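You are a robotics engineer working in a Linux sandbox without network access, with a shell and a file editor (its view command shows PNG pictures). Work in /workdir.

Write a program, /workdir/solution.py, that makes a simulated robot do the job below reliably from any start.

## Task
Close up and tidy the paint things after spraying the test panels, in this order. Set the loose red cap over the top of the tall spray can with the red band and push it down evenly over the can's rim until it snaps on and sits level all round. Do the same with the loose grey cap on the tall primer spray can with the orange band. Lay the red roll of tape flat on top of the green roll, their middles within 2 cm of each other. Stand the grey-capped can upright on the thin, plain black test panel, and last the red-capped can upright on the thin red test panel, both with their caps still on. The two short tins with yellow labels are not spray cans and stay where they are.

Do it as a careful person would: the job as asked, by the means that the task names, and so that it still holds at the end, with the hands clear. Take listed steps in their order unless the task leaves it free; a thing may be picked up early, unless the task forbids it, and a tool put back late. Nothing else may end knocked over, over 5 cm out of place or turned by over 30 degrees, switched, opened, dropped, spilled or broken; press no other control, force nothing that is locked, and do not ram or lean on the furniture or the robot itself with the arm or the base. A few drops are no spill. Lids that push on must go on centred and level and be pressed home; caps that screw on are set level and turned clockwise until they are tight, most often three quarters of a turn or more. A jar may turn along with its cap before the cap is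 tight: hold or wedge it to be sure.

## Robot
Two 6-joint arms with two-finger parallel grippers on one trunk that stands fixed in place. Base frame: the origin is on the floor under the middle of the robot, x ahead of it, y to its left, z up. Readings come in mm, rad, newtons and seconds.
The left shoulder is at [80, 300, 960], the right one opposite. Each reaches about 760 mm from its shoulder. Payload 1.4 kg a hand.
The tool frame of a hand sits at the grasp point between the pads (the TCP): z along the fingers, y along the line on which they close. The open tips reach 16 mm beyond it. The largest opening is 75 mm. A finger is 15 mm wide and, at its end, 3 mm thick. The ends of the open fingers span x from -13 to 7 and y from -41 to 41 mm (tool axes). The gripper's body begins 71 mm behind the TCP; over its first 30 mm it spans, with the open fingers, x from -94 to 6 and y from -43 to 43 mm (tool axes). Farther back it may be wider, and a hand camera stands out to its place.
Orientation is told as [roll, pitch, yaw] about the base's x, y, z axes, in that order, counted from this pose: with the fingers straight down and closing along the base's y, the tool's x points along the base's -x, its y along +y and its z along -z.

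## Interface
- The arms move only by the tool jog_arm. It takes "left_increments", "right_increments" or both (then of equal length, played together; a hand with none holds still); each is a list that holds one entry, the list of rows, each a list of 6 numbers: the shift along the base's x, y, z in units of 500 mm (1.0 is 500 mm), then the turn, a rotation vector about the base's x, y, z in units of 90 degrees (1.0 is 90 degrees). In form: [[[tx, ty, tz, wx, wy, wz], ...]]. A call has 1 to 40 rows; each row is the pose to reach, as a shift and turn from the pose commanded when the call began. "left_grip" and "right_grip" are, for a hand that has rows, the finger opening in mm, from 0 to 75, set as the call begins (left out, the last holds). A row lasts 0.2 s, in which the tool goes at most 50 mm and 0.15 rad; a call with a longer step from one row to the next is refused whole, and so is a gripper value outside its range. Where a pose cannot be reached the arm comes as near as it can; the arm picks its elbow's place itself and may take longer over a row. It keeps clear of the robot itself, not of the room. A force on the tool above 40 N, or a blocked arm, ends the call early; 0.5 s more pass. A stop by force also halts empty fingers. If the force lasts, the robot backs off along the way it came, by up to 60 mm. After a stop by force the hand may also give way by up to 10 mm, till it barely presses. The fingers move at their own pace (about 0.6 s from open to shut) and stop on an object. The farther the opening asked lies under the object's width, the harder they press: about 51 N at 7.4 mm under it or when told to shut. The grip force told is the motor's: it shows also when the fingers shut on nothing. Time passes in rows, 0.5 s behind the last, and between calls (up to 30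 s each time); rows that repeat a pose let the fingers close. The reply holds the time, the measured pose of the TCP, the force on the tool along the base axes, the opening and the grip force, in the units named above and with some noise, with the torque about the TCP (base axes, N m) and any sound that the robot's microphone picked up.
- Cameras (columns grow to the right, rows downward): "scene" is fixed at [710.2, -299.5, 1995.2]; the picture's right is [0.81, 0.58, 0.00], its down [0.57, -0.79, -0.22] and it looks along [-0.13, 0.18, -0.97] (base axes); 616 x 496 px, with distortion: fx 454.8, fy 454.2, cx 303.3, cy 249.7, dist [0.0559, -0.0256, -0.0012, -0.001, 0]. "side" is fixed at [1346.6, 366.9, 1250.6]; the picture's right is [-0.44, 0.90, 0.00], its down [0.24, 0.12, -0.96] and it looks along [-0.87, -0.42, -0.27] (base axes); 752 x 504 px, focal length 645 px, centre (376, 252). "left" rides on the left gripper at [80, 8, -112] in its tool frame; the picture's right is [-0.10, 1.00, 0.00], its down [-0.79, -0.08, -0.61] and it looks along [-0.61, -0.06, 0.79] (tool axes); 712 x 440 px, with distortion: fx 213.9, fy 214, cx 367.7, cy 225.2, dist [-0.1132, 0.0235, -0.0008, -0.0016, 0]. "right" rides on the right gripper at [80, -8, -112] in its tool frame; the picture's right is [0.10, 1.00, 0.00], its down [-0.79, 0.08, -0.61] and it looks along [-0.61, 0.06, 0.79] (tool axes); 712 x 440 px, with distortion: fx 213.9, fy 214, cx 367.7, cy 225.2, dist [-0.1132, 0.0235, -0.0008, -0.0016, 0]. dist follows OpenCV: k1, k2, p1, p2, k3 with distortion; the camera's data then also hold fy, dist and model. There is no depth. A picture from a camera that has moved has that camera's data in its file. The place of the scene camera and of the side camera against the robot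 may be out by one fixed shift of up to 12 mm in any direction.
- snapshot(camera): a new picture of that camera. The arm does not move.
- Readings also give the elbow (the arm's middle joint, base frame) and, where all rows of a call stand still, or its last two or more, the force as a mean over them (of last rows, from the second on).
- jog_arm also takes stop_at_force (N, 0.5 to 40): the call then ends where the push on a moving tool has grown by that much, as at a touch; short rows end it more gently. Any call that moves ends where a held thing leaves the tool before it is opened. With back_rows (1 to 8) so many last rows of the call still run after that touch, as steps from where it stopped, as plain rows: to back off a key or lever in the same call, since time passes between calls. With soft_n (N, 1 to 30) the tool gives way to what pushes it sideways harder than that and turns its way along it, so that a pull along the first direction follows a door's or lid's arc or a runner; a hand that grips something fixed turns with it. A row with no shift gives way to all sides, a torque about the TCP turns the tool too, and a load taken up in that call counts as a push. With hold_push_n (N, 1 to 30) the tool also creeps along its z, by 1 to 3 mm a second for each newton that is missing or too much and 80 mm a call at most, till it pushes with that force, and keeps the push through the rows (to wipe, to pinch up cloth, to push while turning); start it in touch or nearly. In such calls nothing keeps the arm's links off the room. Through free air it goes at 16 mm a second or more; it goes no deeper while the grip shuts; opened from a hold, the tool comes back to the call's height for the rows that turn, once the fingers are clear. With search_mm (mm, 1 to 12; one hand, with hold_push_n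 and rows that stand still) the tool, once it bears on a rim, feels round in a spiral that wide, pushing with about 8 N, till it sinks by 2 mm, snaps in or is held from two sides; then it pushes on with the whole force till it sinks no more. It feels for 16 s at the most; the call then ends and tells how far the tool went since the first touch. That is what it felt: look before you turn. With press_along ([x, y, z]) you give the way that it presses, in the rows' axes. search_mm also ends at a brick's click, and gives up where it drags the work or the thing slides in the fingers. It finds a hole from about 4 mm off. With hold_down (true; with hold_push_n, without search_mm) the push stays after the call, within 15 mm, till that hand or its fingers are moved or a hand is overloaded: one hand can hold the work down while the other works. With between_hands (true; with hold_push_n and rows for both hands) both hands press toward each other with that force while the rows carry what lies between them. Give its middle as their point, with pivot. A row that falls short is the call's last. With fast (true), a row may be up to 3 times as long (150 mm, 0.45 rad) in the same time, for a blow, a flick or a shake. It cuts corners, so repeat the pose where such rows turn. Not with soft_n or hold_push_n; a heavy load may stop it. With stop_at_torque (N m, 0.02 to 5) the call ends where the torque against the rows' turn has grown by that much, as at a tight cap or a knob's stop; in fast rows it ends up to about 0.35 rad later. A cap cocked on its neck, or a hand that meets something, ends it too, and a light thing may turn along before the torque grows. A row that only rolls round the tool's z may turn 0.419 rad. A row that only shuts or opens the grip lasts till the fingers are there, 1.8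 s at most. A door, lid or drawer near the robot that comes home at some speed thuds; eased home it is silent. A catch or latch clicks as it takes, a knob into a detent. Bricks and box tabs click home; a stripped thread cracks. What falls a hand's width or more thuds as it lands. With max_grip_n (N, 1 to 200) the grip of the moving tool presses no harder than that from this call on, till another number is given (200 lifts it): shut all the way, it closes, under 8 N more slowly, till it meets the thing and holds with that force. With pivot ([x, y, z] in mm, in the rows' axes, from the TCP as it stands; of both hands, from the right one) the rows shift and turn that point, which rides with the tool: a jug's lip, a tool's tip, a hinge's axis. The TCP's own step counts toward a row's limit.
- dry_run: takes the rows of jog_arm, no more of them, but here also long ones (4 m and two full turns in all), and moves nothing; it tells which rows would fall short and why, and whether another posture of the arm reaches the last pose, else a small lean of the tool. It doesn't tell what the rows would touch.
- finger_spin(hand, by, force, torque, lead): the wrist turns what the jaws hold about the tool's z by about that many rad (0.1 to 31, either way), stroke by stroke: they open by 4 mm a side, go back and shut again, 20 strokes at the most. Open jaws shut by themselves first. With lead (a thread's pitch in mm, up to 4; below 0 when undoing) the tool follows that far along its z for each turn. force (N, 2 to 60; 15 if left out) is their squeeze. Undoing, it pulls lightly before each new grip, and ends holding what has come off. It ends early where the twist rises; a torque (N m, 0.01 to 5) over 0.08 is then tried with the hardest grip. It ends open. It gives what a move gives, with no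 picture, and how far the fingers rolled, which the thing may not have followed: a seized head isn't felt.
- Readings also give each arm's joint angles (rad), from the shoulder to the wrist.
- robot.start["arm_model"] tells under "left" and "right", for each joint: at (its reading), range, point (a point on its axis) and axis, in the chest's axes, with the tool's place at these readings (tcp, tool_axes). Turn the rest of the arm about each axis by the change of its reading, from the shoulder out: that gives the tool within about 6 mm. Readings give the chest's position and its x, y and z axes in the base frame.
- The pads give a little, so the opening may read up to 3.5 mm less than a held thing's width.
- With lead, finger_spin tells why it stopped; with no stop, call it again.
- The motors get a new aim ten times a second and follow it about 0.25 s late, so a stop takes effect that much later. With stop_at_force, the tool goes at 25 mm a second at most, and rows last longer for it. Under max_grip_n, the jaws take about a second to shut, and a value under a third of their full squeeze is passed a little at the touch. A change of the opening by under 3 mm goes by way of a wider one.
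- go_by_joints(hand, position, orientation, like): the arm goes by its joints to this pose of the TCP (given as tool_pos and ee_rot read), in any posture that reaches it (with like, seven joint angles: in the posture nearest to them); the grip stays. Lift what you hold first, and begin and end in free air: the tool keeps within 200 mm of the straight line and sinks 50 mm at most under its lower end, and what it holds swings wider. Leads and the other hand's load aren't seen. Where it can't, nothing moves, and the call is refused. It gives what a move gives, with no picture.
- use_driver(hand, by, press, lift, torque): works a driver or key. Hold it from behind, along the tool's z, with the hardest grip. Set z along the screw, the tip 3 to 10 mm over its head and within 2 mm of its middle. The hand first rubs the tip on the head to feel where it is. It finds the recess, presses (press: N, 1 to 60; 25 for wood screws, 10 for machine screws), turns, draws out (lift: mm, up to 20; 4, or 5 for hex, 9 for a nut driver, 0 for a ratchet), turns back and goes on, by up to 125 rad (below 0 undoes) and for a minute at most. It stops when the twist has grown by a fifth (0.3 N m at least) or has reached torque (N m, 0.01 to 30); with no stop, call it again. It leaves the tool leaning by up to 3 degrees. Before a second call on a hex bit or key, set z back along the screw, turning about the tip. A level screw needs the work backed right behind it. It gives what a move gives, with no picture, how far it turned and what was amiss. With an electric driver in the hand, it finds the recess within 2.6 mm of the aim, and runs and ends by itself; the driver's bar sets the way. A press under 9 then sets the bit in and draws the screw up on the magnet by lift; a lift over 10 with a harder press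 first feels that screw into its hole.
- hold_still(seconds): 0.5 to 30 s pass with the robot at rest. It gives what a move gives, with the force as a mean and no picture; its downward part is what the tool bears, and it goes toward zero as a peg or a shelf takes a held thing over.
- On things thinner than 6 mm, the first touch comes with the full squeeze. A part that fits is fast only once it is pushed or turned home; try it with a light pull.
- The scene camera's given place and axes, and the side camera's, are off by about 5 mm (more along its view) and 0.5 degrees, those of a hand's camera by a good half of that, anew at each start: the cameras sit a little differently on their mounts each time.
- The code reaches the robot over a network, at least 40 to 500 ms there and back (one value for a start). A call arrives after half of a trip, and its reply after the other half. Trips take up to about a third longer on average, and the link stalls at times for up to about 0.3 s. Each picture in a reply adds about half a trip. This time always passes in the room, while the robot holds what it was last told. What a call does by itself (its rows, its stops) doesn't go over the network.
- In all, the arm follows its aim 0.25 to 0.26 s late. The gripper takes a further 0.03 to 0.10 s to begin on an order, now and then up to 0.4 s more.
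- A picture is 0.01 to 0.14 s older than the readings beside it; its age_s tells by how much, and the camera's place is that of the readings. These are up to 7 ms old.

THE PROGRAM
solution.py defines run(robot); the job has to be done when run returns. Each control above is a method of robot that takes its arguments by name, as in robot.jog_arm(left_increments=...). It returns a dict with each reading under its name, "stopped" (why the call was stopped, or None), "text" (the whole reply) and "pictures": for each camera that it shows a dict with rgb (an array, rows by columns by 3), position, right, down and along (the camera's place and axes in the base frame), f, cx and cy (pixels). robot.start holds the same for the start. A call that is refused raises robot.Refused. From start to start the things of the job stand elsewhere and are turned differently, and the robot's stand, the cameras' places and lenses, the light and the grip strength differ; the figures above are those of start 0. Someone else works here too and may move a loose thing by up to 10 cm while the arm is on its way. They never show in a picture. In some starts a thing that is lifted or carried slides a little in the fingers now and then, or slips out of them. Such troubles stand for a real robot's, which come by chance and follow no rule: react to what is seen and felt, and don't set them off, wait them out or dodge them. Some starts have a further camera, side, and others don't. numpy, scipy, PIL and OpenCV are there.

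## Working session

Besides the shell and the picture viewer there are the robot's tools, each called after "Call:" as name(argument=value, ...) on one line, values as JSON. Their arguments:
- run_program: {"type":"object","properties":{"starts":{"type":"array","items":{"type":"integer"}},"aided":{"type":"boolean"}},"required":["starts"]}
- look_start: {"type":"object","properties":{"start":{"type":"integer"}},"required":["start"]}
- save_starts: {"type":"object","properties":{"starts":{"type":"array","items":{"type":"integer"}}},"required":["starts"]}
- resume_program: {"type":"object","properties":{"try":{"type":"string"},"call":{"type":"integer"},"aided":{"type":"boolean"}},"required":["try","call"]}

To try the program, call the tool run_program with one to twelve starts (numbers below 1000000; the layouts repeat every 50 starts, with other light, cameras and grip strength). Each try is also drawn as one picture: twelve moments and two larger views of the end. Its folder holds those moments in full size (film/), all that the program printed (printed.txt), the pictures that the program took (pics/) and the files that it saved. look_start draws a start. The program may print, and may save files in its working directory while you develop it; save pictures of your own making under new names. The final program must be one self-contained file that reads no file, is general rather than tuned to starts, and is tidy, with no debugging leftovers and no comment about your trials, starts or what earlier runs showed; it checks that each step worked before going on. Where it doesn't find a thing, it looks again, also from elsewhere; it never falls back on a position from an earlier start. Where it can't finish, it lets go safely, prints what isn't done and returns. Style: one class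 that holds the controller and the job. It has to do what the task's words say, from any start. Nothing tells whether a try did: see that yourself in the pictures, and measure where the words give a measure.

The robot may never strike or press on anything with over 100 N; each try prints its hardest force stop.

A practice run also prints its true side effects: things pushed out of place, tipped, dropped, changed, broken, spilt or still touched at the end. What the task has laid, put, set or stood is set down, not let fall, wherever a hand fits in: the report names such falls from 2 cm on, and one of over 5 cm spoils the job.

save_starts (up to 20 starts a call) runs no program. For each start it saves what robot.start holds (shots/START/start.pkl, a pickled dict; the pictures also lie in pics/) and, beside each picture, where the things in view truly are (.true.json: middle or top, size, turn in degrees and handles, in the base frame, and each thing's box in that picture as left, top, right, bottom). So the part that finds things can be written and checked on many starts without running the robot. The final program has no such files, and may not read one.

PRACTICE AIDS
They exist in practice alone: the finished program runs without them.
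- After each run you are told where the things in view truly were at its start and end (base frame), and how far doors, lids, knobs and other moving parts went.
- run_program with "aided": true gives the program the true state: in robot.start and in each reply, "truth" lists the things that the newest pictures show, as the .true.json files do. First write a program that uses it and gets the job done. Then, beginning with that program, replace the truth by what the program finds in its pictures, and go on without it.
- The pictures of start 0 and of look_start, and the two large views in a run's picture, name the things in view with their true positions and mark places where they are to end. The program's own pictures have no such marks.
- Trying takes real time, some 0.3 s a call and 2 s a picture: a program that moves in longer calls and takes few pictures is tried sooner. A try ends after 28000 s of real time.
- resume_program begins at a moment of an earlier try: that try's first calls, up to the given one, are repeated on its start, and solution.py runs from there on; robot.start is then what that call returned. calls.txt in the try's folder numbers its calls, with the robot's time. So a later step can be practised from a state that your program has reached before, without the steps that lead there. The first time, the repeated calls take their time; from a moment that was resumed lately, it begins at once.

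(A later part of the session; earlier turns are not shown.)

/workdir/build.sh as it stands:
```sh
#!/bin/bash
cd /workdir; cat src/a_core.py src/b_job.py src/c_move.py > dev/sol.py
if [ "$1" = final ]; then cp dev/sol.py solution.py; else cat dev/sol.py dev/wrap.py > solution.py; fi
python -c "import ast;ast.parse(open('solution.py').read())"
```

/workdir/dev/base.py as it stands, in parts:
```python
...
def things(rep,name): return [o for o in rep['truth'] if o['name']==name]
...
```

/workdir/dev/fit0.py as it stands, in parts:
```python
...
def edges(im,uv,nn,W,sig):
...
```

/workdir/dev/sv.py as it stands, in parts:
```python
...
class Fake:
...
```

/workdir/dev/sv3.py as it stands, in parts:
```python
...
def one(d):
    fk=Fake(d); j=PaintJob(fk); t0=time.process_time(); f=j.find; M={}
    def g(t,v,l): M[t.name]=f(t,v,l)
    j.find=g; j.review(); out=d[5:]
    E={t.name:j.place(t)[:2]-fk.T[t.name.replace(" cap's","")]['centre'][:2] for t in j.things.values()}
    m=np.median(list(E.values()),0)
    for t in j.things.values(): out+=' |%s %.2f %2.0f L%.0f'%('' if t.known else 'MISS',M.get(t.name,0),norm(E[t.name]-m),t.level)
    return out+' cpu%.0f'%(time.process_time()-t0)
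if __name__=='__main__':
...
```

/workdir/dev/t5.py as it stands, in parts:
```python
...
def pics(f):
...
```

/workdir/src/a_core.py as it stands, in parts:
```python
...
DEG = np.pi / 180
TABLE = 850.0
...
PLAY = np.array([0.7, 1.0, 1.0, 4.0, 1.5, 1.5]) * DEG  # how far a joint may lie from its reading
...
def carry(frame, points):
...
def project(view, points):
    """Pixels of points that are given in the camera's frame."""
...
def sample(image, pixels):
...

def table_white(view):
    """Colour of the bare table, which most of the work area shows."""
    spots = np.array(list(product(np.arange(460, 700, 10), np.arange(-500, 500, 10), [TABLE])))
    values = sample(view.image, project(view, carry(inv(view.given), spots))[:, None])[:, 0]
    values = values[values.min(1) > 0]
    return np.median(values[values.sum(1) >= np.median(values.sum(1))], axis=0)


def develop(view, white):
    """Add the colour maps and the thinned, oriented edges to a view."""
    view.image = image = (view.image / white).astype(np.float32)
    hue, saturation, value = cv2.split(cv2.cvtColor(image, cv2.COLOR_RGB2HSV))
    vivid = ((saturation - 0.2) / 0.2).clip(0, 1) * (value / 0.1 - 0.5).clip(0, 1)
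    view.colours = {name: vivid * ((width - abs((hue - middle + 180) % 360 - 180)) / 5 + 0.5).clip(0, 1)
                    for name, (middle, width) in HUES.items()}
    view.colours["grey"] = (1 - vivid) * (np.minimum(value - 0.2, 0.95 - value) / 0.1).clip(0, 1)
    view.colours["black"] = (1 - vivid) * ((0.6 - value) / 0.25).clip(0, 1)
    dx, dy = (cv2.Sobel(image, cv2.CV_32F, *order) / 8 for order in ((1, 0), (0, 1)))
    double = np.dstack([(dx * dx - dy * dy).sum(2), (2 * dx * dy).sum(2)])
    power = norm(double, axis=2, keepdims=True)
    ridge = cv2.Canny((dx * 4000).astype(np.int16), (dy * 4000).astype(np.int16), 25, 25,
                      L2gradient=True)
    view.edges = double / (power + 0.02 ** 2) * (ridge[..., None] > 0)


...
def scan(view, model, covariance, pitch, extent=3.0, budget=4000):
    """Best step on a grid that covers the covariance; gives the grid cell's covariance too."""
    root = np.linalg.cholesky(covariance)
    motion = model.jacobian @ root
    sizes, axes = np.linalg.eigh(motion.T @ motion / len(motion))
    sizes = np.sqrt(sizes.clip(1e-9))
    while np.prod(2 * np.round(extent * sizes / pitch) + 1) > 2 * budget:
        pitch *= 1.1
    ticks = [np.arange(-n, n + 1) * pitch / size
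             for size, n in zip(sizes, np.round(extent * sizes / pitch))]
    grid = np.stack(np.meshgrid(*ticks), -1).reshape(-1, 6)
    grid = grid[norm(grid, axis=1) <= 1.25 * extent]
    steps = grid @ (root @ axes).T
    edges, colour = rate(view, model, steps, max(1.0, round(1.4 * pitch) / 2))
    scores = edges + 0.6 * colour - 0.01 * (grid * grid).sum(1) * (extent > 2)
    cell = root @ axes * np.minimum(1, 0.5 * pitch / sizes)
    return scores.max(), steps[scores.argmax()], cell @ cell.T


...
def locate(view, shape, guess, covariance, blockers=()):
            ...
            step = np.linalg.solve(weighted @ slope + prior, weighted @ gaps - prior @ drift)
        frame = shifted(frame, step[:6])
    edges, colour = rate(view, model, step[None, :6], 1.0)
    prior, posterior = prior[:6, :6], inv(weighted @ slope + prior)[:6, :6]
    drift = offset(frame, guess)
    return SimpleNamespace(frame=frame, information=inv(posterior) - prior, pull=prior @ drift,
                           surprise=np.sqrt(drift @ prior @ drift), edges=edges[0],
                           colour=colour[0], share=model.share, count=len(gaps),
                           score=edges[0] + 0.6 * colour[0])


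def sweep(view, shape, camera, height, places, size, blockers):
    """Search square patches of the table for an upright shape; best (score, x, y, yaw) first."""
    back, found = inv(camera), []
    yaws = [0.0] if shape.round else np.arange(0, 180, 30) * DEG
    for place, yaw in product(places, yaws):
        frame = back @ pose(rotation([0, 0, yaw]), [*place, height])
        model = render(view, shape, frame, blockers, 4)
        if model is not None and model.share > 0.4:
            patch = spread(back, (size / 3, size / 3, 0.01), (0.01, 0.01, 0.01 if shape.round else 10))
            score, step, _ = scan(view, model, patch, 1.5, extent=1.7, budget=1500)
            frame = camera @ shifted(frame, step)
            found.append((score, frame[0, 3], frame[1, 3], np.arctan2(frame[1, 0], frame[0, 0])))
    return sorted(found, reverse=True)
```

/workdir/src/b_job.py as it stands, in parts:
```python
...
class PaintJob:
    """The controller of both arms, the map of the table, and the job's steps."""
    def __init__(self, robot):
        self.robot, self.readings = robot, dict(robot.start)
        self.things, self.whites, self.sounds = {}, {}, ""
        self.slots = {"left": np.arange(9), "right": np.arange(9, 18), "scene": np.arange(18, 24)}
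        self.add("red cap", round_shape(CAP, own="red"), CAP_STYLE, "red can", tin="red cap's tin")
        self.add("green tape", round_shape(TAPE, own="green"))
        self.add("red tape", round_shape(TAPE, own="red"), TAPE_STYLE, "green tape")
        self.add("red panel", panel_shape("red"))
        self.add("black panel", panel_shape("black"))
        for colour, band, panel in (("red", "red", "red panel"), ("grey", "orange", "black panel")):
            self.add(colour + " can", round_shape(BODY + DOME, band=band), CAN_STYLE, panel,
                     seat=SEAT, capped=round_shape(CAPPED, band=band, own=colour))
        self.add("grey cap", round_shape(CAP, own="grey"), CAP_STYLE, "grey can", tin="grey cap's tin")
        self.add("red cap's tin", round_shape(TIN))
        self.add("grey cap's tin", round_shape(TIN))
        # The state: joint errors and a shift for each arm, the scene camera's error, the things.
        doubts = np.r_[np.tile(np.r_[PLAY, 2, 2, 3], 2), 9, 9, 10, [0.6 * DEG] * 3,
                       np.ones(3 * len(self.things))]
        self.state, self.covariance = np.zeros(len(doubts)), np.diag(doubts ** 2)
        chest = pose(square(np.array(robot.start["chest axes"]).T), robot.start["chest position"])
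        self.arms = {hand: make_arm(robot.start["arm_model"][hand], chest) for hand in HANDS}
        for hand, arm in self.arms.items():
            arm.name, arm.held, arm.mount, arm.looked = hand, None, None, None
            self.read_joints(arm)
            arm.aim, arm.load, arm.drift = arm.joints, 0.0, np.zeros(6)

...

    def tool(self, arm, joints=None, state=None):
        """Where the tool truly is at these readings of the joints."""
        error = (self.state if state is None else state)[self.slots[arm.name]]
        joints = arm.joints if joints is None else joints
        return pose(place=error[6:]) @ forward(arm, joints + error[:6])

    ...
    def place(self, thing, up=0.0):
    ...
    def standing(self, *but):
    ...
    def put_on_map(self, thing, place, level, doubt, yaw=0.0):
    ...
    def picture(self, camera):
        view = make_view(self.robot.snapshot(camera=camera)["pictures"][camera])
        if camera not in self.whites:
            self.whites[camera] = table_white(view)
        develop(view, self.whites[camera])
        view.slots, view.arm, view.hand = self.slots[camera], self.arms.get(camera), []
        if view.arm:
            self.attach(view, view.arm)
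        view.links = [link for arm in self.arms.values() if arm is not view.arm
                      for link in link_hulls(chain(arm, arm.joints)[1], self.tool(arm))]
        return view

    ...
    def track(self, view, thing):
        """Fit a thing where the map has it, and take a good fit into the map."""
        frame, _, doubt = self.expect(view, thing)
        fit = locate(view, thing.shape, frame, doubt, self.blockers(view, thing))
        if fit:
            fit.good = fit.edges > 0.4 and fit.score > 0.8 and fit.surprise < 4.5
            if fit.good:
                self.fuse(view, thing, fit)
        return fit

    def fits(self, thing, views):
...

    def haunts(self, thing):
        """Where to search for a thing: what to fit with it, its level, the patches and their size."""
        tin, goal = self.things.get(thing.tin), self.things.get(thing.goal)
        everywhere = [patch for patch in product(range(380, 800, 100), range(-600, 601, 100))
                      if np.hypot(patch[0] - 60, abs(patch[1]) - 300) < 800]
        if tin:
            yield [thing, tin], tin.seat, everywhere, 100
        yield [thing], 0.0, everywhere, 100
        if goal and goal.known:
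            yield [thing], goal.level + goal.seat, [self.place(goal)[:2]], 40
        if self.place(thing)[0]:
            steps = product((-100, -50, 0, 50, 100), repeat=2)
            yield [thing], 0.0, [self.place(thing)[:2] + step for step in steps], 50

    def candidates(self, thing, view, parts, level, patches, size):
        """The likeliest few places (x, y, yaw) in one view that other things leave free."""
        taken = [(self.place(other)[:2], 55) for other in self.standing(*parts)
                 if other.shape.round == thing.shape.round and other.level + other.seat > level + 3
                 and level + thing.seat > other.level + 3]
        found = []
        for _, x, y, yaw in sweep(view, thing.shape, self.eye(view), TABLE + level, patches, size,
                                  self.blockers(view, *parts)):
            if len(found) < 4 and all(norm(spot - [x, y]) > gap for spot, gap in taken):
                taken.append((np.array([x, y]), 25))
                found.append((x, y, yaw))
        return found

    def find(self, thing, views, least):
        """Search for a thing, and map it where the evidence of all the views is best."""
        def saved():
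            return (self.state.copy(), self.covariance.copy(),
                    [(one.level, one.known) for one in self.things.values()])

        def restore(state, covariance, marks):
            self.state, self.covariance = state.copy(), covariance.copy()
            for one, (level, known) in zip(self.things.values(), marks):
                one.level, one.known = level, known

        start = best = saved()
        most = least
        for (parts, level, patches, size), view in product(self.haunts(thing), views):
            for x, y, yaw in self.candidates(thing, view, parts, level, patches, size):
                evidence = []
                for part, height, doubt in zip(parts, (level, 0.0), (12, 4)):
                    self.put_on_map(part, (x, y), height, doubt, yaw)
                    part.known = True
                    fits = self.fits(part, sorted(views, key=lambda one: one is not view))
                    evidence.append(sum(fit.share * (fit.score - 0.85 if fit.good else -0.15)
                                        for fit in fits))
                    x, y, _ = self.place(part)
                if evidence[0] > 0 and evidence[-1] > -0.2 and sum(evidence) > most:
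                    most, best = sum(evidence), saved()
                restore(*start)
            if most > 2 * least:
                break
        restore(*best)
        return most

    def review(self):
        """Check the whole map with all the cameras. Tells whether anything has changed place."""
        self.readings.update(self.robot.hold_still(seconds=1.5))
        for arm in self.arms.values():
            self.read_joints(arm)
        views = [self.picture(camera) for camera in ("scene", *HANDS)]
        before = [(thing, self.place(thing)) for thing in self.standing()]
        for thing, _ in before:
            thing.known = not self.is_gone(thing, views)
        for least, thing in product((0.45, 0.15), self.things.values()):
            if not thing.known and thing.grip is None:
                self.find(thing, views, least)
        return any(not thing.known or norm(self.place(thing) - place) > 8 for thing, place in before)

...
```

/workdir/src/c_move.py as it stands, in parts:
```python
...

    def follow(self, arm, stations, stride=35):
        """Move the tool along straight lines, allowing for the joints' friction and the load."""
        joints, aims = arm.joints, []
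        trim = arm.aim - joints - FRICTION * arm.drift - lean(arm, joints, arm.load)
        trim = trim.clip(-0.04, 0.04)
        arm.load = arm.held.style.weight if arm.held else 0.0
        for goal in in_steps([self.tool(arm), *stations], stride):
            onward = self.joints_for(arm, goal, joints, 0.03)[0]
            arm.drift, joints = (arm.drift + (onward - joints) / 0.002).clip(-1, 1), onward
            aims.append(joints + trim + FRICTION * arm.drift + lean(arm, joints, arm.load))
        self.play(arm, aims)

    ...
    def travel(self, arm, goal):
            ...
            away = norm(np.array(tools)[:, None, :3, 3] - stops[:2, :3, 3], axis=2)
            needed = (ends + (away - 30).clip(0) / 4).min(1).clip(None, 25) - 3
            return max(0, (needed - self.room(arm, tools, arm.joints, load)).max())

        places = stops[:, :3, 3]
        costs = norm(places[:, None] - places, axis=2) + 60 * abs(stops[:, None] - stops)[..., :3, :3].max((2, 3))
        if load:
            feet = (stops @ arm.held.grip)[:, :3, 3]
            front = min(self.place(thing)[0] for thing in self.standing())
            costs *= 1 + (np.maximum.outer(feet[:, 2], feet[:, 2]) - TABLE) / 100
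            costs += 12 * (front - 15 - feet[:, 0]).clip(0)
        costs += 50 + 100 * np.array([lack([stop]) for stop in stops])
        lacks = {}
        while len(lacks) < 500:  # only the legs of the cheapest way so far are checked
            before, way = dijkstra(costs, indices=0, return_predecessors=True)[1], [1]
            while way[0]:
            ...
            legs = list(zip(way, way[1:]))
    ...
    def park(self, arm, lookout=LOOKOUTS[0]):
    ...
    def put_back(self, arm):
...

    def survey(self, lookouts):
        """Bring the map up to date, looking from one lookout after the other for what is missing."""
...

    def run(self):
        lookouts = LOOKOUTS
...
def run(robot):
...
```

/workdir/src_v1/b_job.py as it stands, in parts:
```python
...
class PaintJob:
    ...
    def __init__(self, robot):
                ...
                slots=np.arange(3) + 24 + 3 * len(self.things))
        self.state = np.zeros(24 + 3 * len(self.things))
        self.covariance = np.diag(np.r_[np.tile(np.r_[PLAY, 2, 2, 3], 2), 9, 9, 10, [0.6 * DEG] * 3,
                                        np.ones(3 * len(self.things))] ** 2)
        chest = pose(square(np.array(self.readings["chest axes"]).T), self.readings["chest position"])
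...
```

```bash
cd /workdir; cat > dev/sv4.py <<'E'
import sys; sys.path.insert(0,'dev')
from sv import *
np.set_printoptions(precision=2)
fk=Fake(sys.argv[1]); j=PaintJob(fk); views=[j.picture(c) for c in('scene','left','right')]
names=sys.argv[2:]
for t in j.things.values():
    if t.name in names or (t.name.endswith('tin') and t.name[:-6] in names): continue
    o=fk.T[t.name.replace(" cap's","")]; j.put_on_map(t,o['centre'],72 if t.tin else 0,3,o['yaw']*DEG); t.known=True
    j.fits(t,views)
f=j.fits
def g(t,v):
    p=j.place(t); r=f(t,v); print('   ',t.name,p.round(),[np.array([x.edges,x.colour,x.share,x.surprise]) for x in r],'%.2f'%sum(fit.share * (fit.score - 0.85 if fit.good else -0.15) for fit in r)); return r
j.fits=g
for n in names: print(n,fk.T[n]['centre'],j.find(j.things[n],views,.15))
E
OMP_NUM_THREADS=1 python dev/sv4.py runs/009_start77 'black panel' 'grey cap'
```

```text
    black panel [ 367. -252.  850.] [array([0.64, 0.95, 0.52, 2.9 ])] 0.19
    black panel [ 422. -516.  850.] [array([0.32, 0.96, 1.  , 0.2 ])] -0.15
    black panel [ 421. -626.  850.] [array([0.29, 0.95, 1.  , 0.37])] -0.15
    black panel [ 424. -257.  850.] [array([0.31, 0.38, 0.8 , 0.77]), array([0.44, 0.85, 0.76, 0.94])] -0.05
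    black panel [385. 187. 850.] [array([0.58, 0.83, 0.5 , 0.11]), array([-0.04,  0.13,  1.  ,  0.52]), array([0.31, 0.07, 0.6 , 2.44])] -0.13
    black panel [386.  14. 850.] [array([0.55, 0.95, 0.74, 0.09]), array([-0.  ,  0.52,  1.  ,  0.43]), array([0.42, 0.31, 0.89, 4.75])] -0.09
    black panel [399.  90. 850.] [array([0.33, 0.89, 0.81, 0.37]), array([0.24, 0.46, 1.  , 2.64]), array([0.4 , 0.12, 1.  , 1.83])] -0.42
    black panel [ 398. -108.  850.] [array([0.34, 0.63, 0.98, 0.15]), array([0.34, 0.85, 1.  , 2.9 ]), array([0.36, 0.93, 0.86, 2.53])] -0.43
    black panel [ 399. -240.  850.] [array([0.66, 0.97, 0.59, 0.32]), array([0.32, 0.5 , 0.61, 0.25])] 0.14
    black panel [ 717. -363.  850.] [array([0.76, 0.66, 1.  , 0.87]), array([0.73, 0.12, 1.  , 1.27]), array([0.55, 0.2 , 1.  , 0.23])] 0.11
    black panel [ 405. -150.  850.] [array([0.39, 0.92, 0.86, 0.39]), array([0.2 , 0.7 , 0.73, 2.1 ]), array([0.22, 0.53, 0.85, 0.44])] -0.36
    black panel [ 371. -159.  850.] [array([0.48, 0.95, 0.65, 4.32]), array([-0.  ,  0.65,  1.  ,  0.28]), array([0.14, 0.54, 0.65, 1.07])] -0.12
black panel [719.0, -362.0, 852.0] 0.18976026802482762
    grey cap [ 668. -220.  922.] [array([0.86, 0.15, 1.  , 0.37]), array([0.31, 0.89, 1.  , 0.9 ]), array([0.37, 0.96, 1.  , 1.57])] -0.20
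    grey cap's tin [ 668. -220.  850.] [array([0.58, 0.63, 0.84, 0.87]), array([0.58, 0.6 , 0.97, 1.36]), array([0.65, 0.79, 0.93, 1.99])] 0.44
    grey cap [407. -66. 922.] [array([0.31, 0.98, 1.  , 0.17]), array([0.08, 0.55, 1.  , 3.06]), array([0.05, 0.6 , 1.  , 0.38])] -0.45
    grey cap's tin [407. -66. 850.] [array([0.53, 0.49, 0.55, 4.47]), array([-0.01,  0.07,  0.89,  0.66]), array([-0.14,  0.08,  0.74,  0.68])] -0.26
    grey cap [ 471. -376.  922.] [array([0.4 , 0.78, 0.94, 0.19]), array([-0.07,  0.1 ,  1.  ,  0.29]), array([-0.08,  0.13,  1.  ,  0.64])] -0.28
    grey cap's tin [ 469. -376.  850.] [array([0.2 , 0.49, 0.5 , 1.15]), array([0.12, 0.06, 0.89, 1.73]), array([0.13, 0.09, 0.68, 2.7 ])] -0.31
    grey cap [744. 592. 922.] [array([0.47, 0.62, 0.56, 0.15]), array([0.14, 0.57, 1.  , 1.4 ])] -0.16
    grey cap's tin [746. 593. 850.] [array([0.18, 0.09, 0.57, 1.47]), array([0.05, 0.06, 0.93, 2.03])] -0.23
    grey cap [ 648. -198.  922.] [array([0.48, 0.93, 1.  , 0.37]), array([0.19, 0.44, 1.  , 3.12]), array([0.01, 0.93, 1.  , 0.88])] -0.11
    grey cap's tin [ 651. -200.  850.] [array([0.28, 0.47, 1.  , 1.  ]), array([0.47, 0.21, 0.68, 3.11]), array([0.55, 0.83, 0.84, 6.11])] -0.38
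    grey cap [ 526. -589.  922.] [array([0.33, 0.97, 1.  , 0.17]), array([0.  , 0.89, 0.8 , 2.62]), array([0.23, 0.4 , 1.  , 2.7 ])] -0.42
    grey cap's tin [ 526. -589.  850.] [array([0.  , 0.16, 0.85, 0.2 ]), array([0.  , 0.07, 0.94, 0.1 ])] -0.27
    grey cap [ 699. -252.  922.] [array([0.3 , 0.91, 1.  , 0.64]), array([0.87, 0.15, 1.  , 3.82]), array([0.37, 0.97, 1.  , 0.88])] -0.19
    grey cap's tin [ 666. -220.  850.] [array([0.58, 0.61, 0.95, 0.9 ]), array([0.52, 0.64, 0.77, 0.81]), array([0.64, 0.8 , 0.93, 1.83])] 0.39
    grey cap [561. 159. 922.] [array([0.43, 0.56, 1.  , 0.42]), array([0.07, 0.85, 0.79, 3.27]), array([0.2 , 0.55, 1.  , 3.25])] -0.42
    grey cap's tin [561. 159. 850.] [array([0.13, 0.08, 0.88, 1.17]), array([0.07, 0.19, 0.83, 0.27]), array([0.01, 0.07, 0.87, 3.02])] -0.39
    grey cap [699. 152. 922.] [array([0.21, 0.5 , 0.38, 3.63])] -0.06
    grey cap's tin [699. 152. 850.] [] 0.00
    grey cap [ 669. -217.  922.] [array([0.36, 0.97, 1.  , 0.59]), array([0.87, 0.15, 1.  , 0.38]), array([0.31, 0.89, 1.  , 1.88])] -0.19
    grey cap's tin [ 665. -220.  850.] [array([0.58, 0.82, 0.95, 0.58]), array([0.48, 0.61, 0.81, 1.29]), array([0.59, 0.61, 0.95, 0.92])] 0.31
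    grey cap [ 670. -155.  922.] [array([0.16, 0.97, 1.  , 0.89]), array([0.2 , 0.02, 1.  , 0.93]), array([0.47, 0.93, 1.  , 4.03])] -0.12
    grey cap's tin [ 651. -199.  850.] [array([0.56, 0.83, 0.82, 6.48]), array([0.45, 0.21, 0.66, 3.31]), array([0.27, 0.26, 1.  , 0.29])] -0.37
    grey cap [709.  22. 922.] [array([-0.04,  0.76,  1.  ,  3.13]), array([0.32, 0.73, 0.75, 1.91])] -0.26
    grey cap's tin [709.  22. 850.] [array([-0.  ,  0.18,  0.53,  1.16])] -0.08
    grey cap [693. 132. 850.] [] 0.00
    grey cap [419. -54. 850.] [array([0.38, 0.98, 1.  , 0.22]), array([0.17, 0.98, 1.  , 3.07]), array([0.2 , 0.98, 1.  , 3.02])] -0.45
    grey cap [727. -25. 850.] [array([0.04, 0.25, 0.69, 2.24])] -0.10
    grey cap [ 810. -326.  850.] [array([0.32, 0.96, 1.  , 0.13]), array([0.14, 0.97, 1.  , 3.43]), array([0.26, 0.98, 1.  , 1.66])] -0.45
    grey cap [366. 145. 850.] [array([0.34, 0.97, 0.59, 0.18]), array([0.06, 0.98, 1.  , 2.73]), array([0.17, 0.49, 1.  , 3.61])] -0.39
    grey cap [ 835. -391.  850.] [array([0.25, 0.97, 1.  , 1.58]), array([0.1 , 0.98, 1.  , 2.64]), array([0.13, 0.9 , 1.  , 3.45])] -0.45
    grey cap [382. 115. 850.] [array([0.27, 0.97, 0.77, 0.07]), array([0.04, 0.98, 1.  , 0.73]), array([0.12, 0.72, 1.  , 3.11])] -0.42
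    grey cap [383. -59. 850.] [array([0.17, 0.98, 1.  , 0.25]), array([0.38, 0.98, 1.  , 3.17]), array([0.35, 0.98, 0.94, 2.11])] -0.44
    grey cap [796. 552. 850.] [array([0.35, 0.92, 1.  , 0.57]), array([0.18, 0.68, 1.  , 2.92]), array([0.28, 0.73, 1.  , 2.09])] -0.45
    grey cap [366. -30. 850.] [array([0.33, 0.97, 1.  , 0.78]), array([0.22, 0.98, 1.  , 2.87]), array([0.23, 0.98, 0.75, 2.42])] -0.41
    grey cap [ 366. -166.  850.] [array([0.34, 0.95, 0.68, 0.2 ]), array([0.03, 0.98, 0.68, 1.68]), array([0.06, 0.98, 0.67, 1.49])] -0.30
    grey cap [ 837. -179.  850.] [array([0.28, 0.97, 1.  , 0.96]), array([0.1 , 0.98, 1.  , 2.98])] -0.30
    grey cap [655. -50. 997.] [array([0.36, 0.72, 1.  , 0.26]), array([0.2 , 0.26, 1.  , 4.73])] -0.30
    grey cap [656. -60. 997.] [array([0.19, 0.27, 1.  , 5.3 ]), array([0.36, 0.71, 1.  , 0.92])] -0.30
grey cap [670.0, -220.0, 948.0] 0.15
```

```bash
cd /workdir; python - <<'E'
s=open('src/a_core.py').read()
a=s.index('def table_white'); b=s.index('def develop')
s=s[:a]+'''def table_samples(view, ahead):
    """Colours of the table's plane along a line from right to left at each distance ahead."""
    spots = np.array([[(x, y, TABLE) for y in range(-500, 500, 10)] for x in ahead])
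    return sample(view.image, project(view, carry(inv(view.given), spots)))


def table_white(view):
    """Colour of the bare table, which most of the work area shows."""
    values = table_samples(view, range(460, 700, 10)).reshape(-1, 3)
    values = values[values.min(1) > 0]
    return np.median(values[values.sum(1) >= np.median(values.sum(1))], axis=0)


def table_front(view):
    """How far ahead the light table begins."""
    ahead = np.arange(250, 600, 5)
    light = table_samples(view, ahead).sum(2)
    return ahead[2 + np.median(light[4:] - light[:-4], axis=1).argmax()]


'''+s[b:]
s=s.replace("scores = edges + 0.6 * colour","scores = edges + 0.45 * colour")
s=s.replace("score=edges[0] + 0.6 * colour[0]","score=edges[0] + 0.25 * colour[0]")
s=s.replace("found.append((score, frame[0, 3]","found.append(((score - 0.4) * model.share, frame[0, 3]")
open('src/a_core.py','w').write(s)
s=open('src/b_job.py').read()
s=s.replace('''        develop(view, self.whites[camera])
''','''        if self.front is None and camera == "scene":
            self.front = table_front(view)
        develop(view, self.whites[camera])
''')
s=s.replace('''self.things, self.whites, self.sounds = {}, {}, ""''','''self.things, self.whites, self.front, self.sounds = {}, {}, None, ""''')
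s=s.replace("fit.edges > 0.4 and fit.score > 0.8 and","fit.edges > 0.4 and fit.score > 0.6 and")
s=s.replace("product(range(380, 800, 100), range(-600, 601, 100))","product(range(self.front + 50, 850, 100), range(-600, 601, 100))")
s=s.replace('''                    fits = self.fits(part, sorted(views, key=lambda one: one is not view))
                    evidence.append(sum(fit.share * (fit.score - 0.85 if fit.good else -0.15)
                                        for fit in fits))
''','''                    evidence.append(self.evidence(part, sorted(views, key=lambda one: one is not view)))
''')
s=s.replace("if evidence[0] > 0 and evidence[-1] > -0.2 and","if min(evidence) > 0 and")
s=s.replace('''    def haunts(''','''    def evidence(self, thing, views):
        """How strongly the views show this very thing at its place; below 0 they speak against it."""
        fits = self.fits(thing, views)
        if max((fit.colour for fit in fits), default=0) < 0.35:
            return -1.0
        return sum(fit.share ** 2 * max(-0.25, fit.score - 0.55 - (fit.surprise > 4.5)) for fit in fits)

    def haunts(''')
s=s.replace("product((0.45, 0.15),","product((0.4, 0.2),").replace("if most > 2 * least:","if most > 1.5 * least:")
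open('src/b_job.py','w').write(s)
s=open('src/c_move.py').read()
s=s.replace("            front = min(self.place(thing)[0] for thing in self.standing())\n","").replace("12 * (front - 15 - feet[:, 0]).clip(0)","12 * (self.front + 60 - feet[:, 0]).clip(0)")
open('src/c_move.py','w').write(s)
s=open('dev/sv3.py').read().replace("return out+' cpu","return out+' front%.0f'%(j.front-fk.T['red tin']['centre'][0])+' cpu"); open('dev/sv3.py','w').write(s)
s=open('dev/t7.py').read().replace("    def follow(","    j.front=T['red tin']['centre'][0]-195\n    def follow("); open('dev/t7.py','w').write(s)
E
./build.sh; export OMP_NUM_THREADS=1; time python dev/sv3.py
```

```text
009_start53 | 1.23  3 L72 | 1.31  1 L0 | 0.86  2 L0 | 1.65  1 L0 | 1.14  1 L0 | 0.74  2 L0 | 0.72  1 L0 | 1.35  4 L72 | 0.00  2 L0 | 0.00  1 L0 front-215 cpu32
009_start58 | 1.84  1 L72 | 1.64  1 L0 | 0.71  1 L0 | 1.25  2 L0 | 1.61  1 L0 | 1.01  1 L0 | 0.82  1 L0 | 1.47  4 L72 | 0.00  1 L0 | 0.00  1 L0 front-215 cpu35
009_start63 | 0.89  3 L72 | 1.24  1 L0 | 1.33  1 L0 | 1.65  2 L0 | 1.01  1 L0 | 0.74  2 L0 | 0.58  1 L0 | 1.08  3 L72 | 0.00  4 L0 | 0.00  0 L0 front-230 cpu27
009_start67 | 1.04 584 L0 |MISS 0.20 235 L0 | 0.71 583 L0 |MISS 0.20 438 L0 | 0.29 580 L0 |MISS 0.20 33 L0 |MISS 0.20 122 L0 | 0.40 574 L0 |MISS 0.20 206 L0 |MISS 0.20 240 L0 front-215 cpu134
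009_start68 | 1.38  3 L72 | 1.53  1 L0 | 1.40  1 L0 | 1.63  1 L0 | 1.57  1 L0 | 0.62  1 L0 | 0.87  2 L0 | 1.38  1 L72 | 0.00  2 L0 | 0.00  0 L0 front-205 cpu24
009_start75 | 1.41  5 L72 | 0.90  1 L0 | 0.96  2 L0 | 0.79  5 L0 | 0.70  2 L0 | 0.80  0 L0 | 0.81  0 L0 | 1.52  0 L72 | 0.00  5 L0 | 0.00  0 L0 front-215 cpu35
009_start76 | 1.57  3 L72 | 1.60  1 L0 | 1.09  2 L0 | 1.67  2 L0 | 1.38  3 L0 | 0.72  1 L0 | 0.92  0 L0 | 1.60  2 L72 | 0.00  2 L0 | 0.00  1 L0 front-225 cpu31
009_start77 | 1.11  1 L72 | 1.41  0 L0 | 1.31  1 L0 | 1.66  2 L0 | 0.63  0 L0 | 0.86  1 L0 | 0.77  1 L0 | 0.91  4 L72 | 0.00  1 L0 | 0.00  0 L0 front-200 cpu26
009_start80 | 1.00  8 L72 | 1.22  3 L0 | 0.68  6 L0 | 1.54 10 L0 | 1.53  6 L0 | 0.90  4 L0 | 1.00  3 L0 | 1.20  2 L72 | 0.00  6 L0 | 0.00  2 L0 front-215 cpu30
009_start82 | 1.33  2 L72 | 1.53  1 L0 | 1.39  0 L0 | 1.53  2 L0 | 1.69  0 L0 | 0.73  1 L0 | 0.79  0 L0 | 1.47  0 L72 | 0.00  3 L0 | 0.00  1 L0 front-195 cpu28
009_start86 | 1.98  6 L72 | 1.54  2 L0 | 1.36  3 L0 | 1.58  7 L0 | 1.27  5 L0 | 0.82  4 L0 | 0.74  1 L0 | 0.90  2 L72 | 0.00  6 L0 | 0.00  1 L0 front-215 cpu26
009_start89 | 1.61  1 L72 | 1.45  0 L0 | 1.46  1 L0 | 1.66  2 L0 | 1.22  0 L0 | 0.64  0 L0 | 0.95  0 L0 | 1.21  2 L72 | 0.00  2 L0 | 0.00  1 L0 front-210 cpu29
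011_start2 | 1.58  2 L72 | 1.59  3 L0 | 1.51  4 L0 | 1.55  4 L0 | 1.45  3 L0 | 0.82  1 L0 | 0.79  1 L0 | 1.47  2 L72 | 0.00  2 L0 | 0.00  2 L0 front-210 cpu29
012_start0 | 1.54  1 L72 | 1.27  0 L0 | 1.42  0 L0 | 1.05  1 L0 | 1.51  1 L0 | 0.46  0 L0 | 0.74  0 L0 | 0.79  4 L72 | 0.00  0 L0 | 0.00  2 L0 front-220 cpu31
012_start1 | 1.70  2 L72 | 1.51  1 L0 | 1.45  2 L0 | 1.41  1 L0 | 1.67  3 L0 | 0.40  1 L0 | 0.82  0 L0 | 1.05  5 L72 | 0.00  1 L0 | 0.00  0 L0 front-215 cpu35
012_start3 | 1.14  4 L72 | 1.31  1 L0 | 0.90  2 L0 | 1.26  4 L0 | 1.18  1 L0 | 0.66  2 L0 | 0.68  1 L0 | 1.51  3 L72 | 0.00  2 L0 | 0.00  1 L0 front-205 cpu30
012_start4 | 1.19  5 L72 | 1.48  1 L0 | 1.43  4 L0 | 1.64  9 L0 | 1.32  4 L0 | 0.76  3 L0 | 0.61  1 L0 | 1.23  6 L72 | 0.00  5 L0 | 0.00  3 L0 front-225 cpu34
012_start5 | 1.66  1 L72 | 1.60  1 L0 | 1.43  2 L0 | 1.66  1 L0 | 1.36  1 L0 | 0.72  1 L0 | 0.82  0 L0 | 1.36  4 L72 | 0.00  1 L0 | 0.00  2 L0 front-215 cpu30
012_start6 | 1.21  2 L72 | 1.24  2 L0 | 1.39  5 L0 | 1.87  6 L0 | 1.33  4 L0 | 0.80  1 L0 | 0.85  1 L0 | 1.02  6 L72 | 0.00  3 L0 | 0.00  7 L0 front-200 cpu26
012_start7 | 1.76  4 L72 | 1.03  5 L0 | 1.23  7 L0 | 1.42  4 L0 | 1.22  6 L0 | 0.56  2 L0 | 0.85  1 L0 | 1.11  4 L72 | 0.00  3 L0 | 0.00  3 L0 front-215 cpu30
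012_start8 | 1.71  3 L72 | 1.54  2 L0 | 0.65  3 L0 | 1.32  3 L0 | 1.55  3 L0 | 0.85  1 L0 | 0.72  1 L0 | 1.26  4 L72 | 0.00  2 L0 | 0.00  0 L0 front-210 cpu31
real	6m26.549s
user	12m13.414s
sys	0m1.162s
```

```bash
cd /workdir; cat > dev/sv4.py <<'E'
import sys; sys.path.insert(0,'dev')
from sv import *
np.set_printoptions(precision=2)
fk=Fake(sys.argv[1]); j=PaintJob(fk); views=[j.picture(c) for c in('scene','left','right')]
names=[a for a in sys.argv[2:] if a!='-']
for t in j.things.values():
    if '-' in sys.argv or t.name in names or (t.name.endswith('tin') and t.name[:-6] in names): continue
    o=fk.T[t.name.replace(" cap's","")]; j.put_on_map(t,o['centre'],72 if t.tin else 0,3,o['yaw']*DEG); t.known=True
    j.fits(t,views)
f=j.fits
def g(t,v):
    p=j.place(t); r=f(t,v)
    if max([x.edges for x in r],default=0)>.45: print('   ',t.name,v[0].slots[0],p.round(),[np.array([x.edges,x.colour,x.share,x.surprise]) for x in r])
    return r
j.fits=g
for n in names: print(n,fk.T[n]['centre'],j.find(j.things[n],views,.4))
ims=[cv2.resize(fk.pics[c]['rgb'][...,::-1],(640,450)) for c in('scene','left','right')]; cv2.imwrite('/workdir/view/a.png',np.hstack([ims[0],ims[1][::-1,::-1],ims[2][::-1,::-1]]))
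E
OMP_NUM_THREADS=1 python dev/sv4.py runs/009_start67 'red cap' -
```

```text
    red cap 18 [665. 196. 922.] [array([0.83, 0.96, 1.  , 0.67]), array([0.65, 0.97, 1.  , 1.35]), array([0.6 , 0.96, 1.  , 1.41])]
    red cap's tin 18 [665. 199. 850.] [array([0.61, 0.33, 0.6 , 1.09]), array([0.58, 0.85, 0.92, 5.1 ]), array([0.5 , 0.7 , 1.  , 3.26])]
    red cap 18 [623.  16. 922.] [array([0.88, 0.02, 1.  , 0.36]), array([0.36, 0.69, 1.  , 0.98]), array([0.42, 0.5 , 1.  , 1.48])]
    red cap's tin 18 [623.  16. 850.] [array([0.72, 0.5 , 0.83, 0.6 ]), array([0.37, 0.07, 1.  , 1.41]), array([0.33, 0.07, 0.98, 1.41])]
    red cap 18 [ 603. -117.  922.] [array([0.81, 0.02, 1.  , 0.35]), array([0.4 , 0.03, 1.  , 1.13]), array([0.38, 0.03, 1.  , 1.39])]
    red cap's tin 18 [ 602. -117.  850.] [array([0.62, 0.5 , 0.98, 0.42]), array([0.35, 0.07, 1.  , 1.21]), array([0.38, 0.07, 0.83, 0.89])]
    red cap 0 [568. 225. 922.] [array([0.35, 0.63, 1.  , 1.78]), array([0.28, 0.02, 1.  , 1.96]), array([0.48, 0.94, 1.  , 2.93])]
    red cap 0 [654.  -4. 922.] [array([0.36, 0.73, 1.  , 1.03]), array([0.88, 0.02, 1.  , 2.  ]), array([0.44, 0.51, 1.  , 2.4 ])]
    red cap's tin 0 [641.   4. 850.] [array([0.51, 0.07, 0.96, 3.29]), array([0.71, 0.5 , 0.79, 0.56]), array([0.23, 0.07, 0.88, 1.48])]
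    red cap 9 [623.  46. 922.] [array([0.45, 0.5 , 1.  , 0.49]), array([0.87, 0.02, 1.  , 1.41]), array([0.36, 0.69, 1.  , 1.52])]
    red cap's tin 9 [622.  34. 850.] [array([0.32, 0.07, 1.  , 1.08]), array([0.72, 0.5 , 0.81, 0.61]), array([0.32, 0.07, 1.  , 1.2 ])]
    red cap's tin 9 [701. 104. 850.] [array([0.72, 0.06, 1.  , 2.24]), array([0.18, 0.5 , 0.52, 2.  ]), array([0.17, 0.07, 1.  , 2.13])]
    red cap 18 [675. 210. 850.] [array([0.66, 0.98, 1.  , 0.64]), array([0.68, 0.98, 1.  , 1.11]), array([0.63, 0.97, 1.  , 1.89])]
    red cap 18 [ 684. -236.  850.] [array([0.78, 0.02, 1.  , 0.18]), array([0.43, 0.02, 1.  , 2.99]), array([0.43, 0.02, 1.  , 2.24])]
    red cap 18 [ 612. -119.  850.] [array([0.65, 0.02, 1.  , 0.28]), array([0.42, 0.02, 1.  , 3.02]), array([0.45, 0.02, 1.  , 1.31])]
red cap [670.0, 200.0, 948.0] 1.0424709694120287
```

View /workdir/view/a.png

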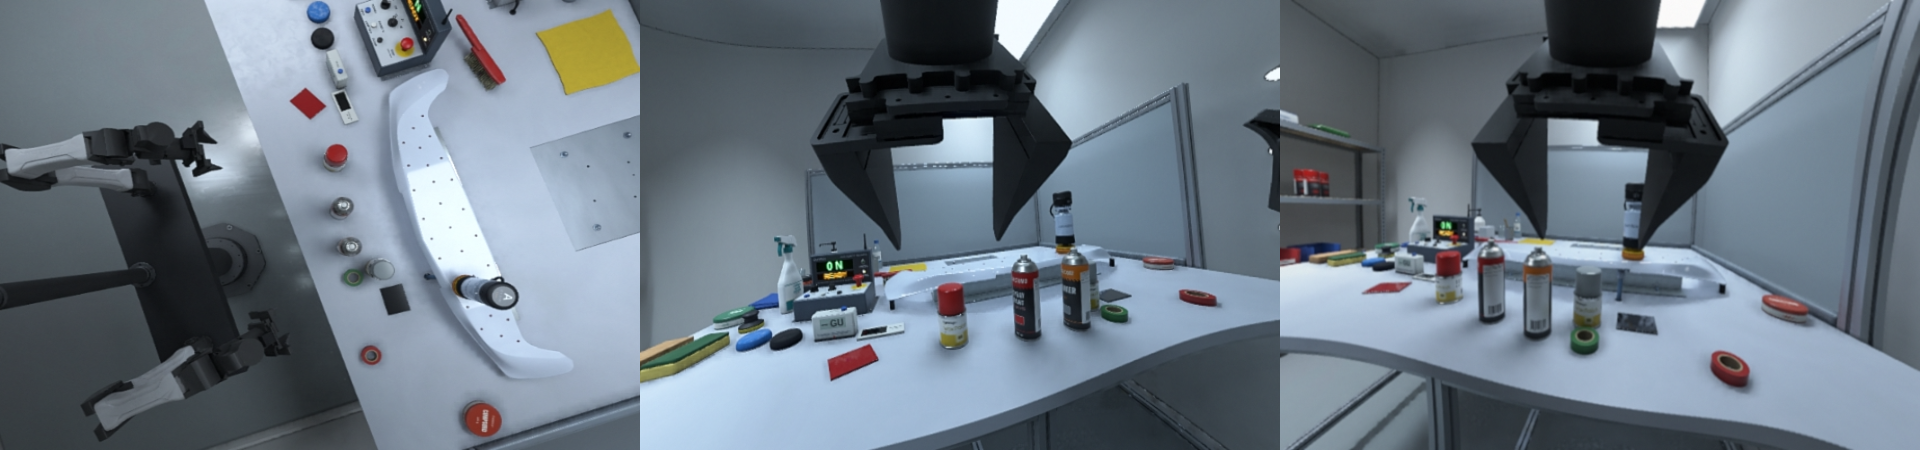

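```bash
cd /workdir; python - <<'E'
s=open('src/b_job.py').read()
a=s.index('    def evidence('); b=s.index('    def candidates(')
s=s[:a]+'''    def evidence(self, thing, views):
        """How strongly the views show this very thing at its place; below 0 they speak against it."""
        fits = self.fits(thing, views)
        if max((fit.colour for fit in fits), default=0) < 0.35:
            return -1.0
        return sum(fit.share ** 2 * max(-0.25, fit.score - 0.55 - 0.1 * max(0, fit.surprise - 4))
                   for fit in fits)

    def haunts(self, thing, thorough):
        """Where to search for a thing: what to fit with it, its level, the patches and their size."""
        tin, goal = self.things.get(thing.tin), self.things.get(thing.goal)
        table = [patch for patch in product(range(self.front + 50, 850, 100), range(-600, 601, 100))
                 if np.hypot(patch[0] - 60, abs(patch[1]) - 300) < 800]
        if goal and goal.known:
            yield [thing], goal.level + goal.seat, [self.place(goal)[:2]], 50
        if tin:
            yield [thing, tin], tin.seat, table, 100
        if thorough or not tin:
            yield [thing], 0.0, table, 100
        if thorough and self.place(thing)[0]:
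            steps = product((-100, -50, 0, 50, 100), repeat=2)
            yield [thing], 0.0, [self.place(thing)[:2] + step for step in steps], 50

'''+s[b:]
s=s.replace("def find(self, thing, views, least):","def find(self, thing, views, thorough):")
s=s.replace("        most = least\n","        most = 0.2 if thorough else 0.4\n")
s=s.replace("product(self.haunts(thing), views)","product(self.haunts(thing, thorough), views)")
s=s.replace("if min(evidence) > 0 and","if evidence[0] > 0.1 and evidence[-1] > -0.2 and")
s=s.replace("if most > 1.5 * least:","if most > 0.6 and not thorough:")
s=s.replace('''        for least, thing in product((0.4, 0.2), self.things.values()):''','''        for thorough, thing in product((False, True), self.things.values()):''').replace("self.find(thing, views, least)","self.find(thing, views, thorough)")
s=s.replace('''        doubts = np.r_[np.tile(np.r_[PLAY, 2, 2, 3], 2), 9, 9, 10, [0.6 * DEG] * 3,
                       np.ones(3 * len(self.things))]
        self.state, self.covariance = np.zeros(len(doubts)), np.diag(doubts ** 2)
''','''        self.state = np.zeros(24 + 3 * len(self.things))
        self.forget()
''')
s=s.replace('''    def tool(self, arm, joints=None''','''    def forget(self):
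        """Begin the map anew; the last places only count as obstacles from here on."""
        doubts = np.r_[np.tile(np.r_[PLAY, 2, 2, 3], 2), 9, 9, 10, [0.6 * DEG] * 3]
        self.state[:24] = 0
        self.covariance = np.diag(np.r_[doubts, np.ones(len(self.state) - 24)] ** 2)
        for thing in self.things.values():
            thing.known = False

    def tool(self, arm, joints=None''')
open('src/b_job.py','w').write(s)
s=open('src/c_move.py').read()
a=s.index('    def survey('); b=s.index('    def run(self)')
s=s[:a]+'''    def missing(self):
        return [thing for thing in self.things.values() if not thing.known and "tin" not in thing.name]

    def survey(self, lookouts):
        """Bring the map up to date, looking from one lookout after the other for what is missing."""
        for lookout in lookouts:
            if lookout:
                for arm in self.arms.values():
                    self.put_back(arm)
                    self.park(arm, lookout)
                if len(self.missing()) > 2:
                    self.forget()
            self.review()
            if not self.missing():
                return

'''+s[b:]
open('src/c_move.py','w').write(s)
E
./build.sh; export OMP_NUM_THREADS=1; time python dev/sv3.py runs/009_start67 runs/009_start77 runs/012_start1 runs/012_start0
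```

```text
009_start67 | 1.45  3 L72 | 0.90  0 L0 | 1.31  2 L0 | 1.59  3 L0 | 1.11  1 L0 | 1.00  2 L0 | 0.86  0 L0 | 0.62  0 L72 | 0.00  3 L0 | 0.00  2 L0 front-215 cpu28
009_start77 | 1.11  1 L72 | 1.41  0 L0 | 1.31  1 L0 | 1.66  2 L0 | 0.63  0 L0 | 0.86  1 L0 | 0.77  1 L0 | 0.91  4 L72 | 0.00  1 L0 | 0.00  0 L0 front-200 cpu35
012_start1 | 1.65  2 L72 | 1.50  1 L0 | 1.43  1 L0 | 1.33  2 L0 | 1.66  2 L0 | 0.53  2 L0 | 0.81  0 L0 | 1.01  4 L72 | 0.00  3 L0 | 0.00  1 L0 front-215 cpu43
012_start0 | 1.54  1 L72 | 1.27  0 L0 | 1.42  0 L0 | 1.05  1 L0 | 1.51  1 L0 | 0.47  0 L0 | 0.74  0 L0 | 0.79  4 L72 | 0.00  0 L0 | 0.00  2 L0 front-220 cpu46
real	1m30.229s
user	2m32.461s
sys	0m0.438s
```

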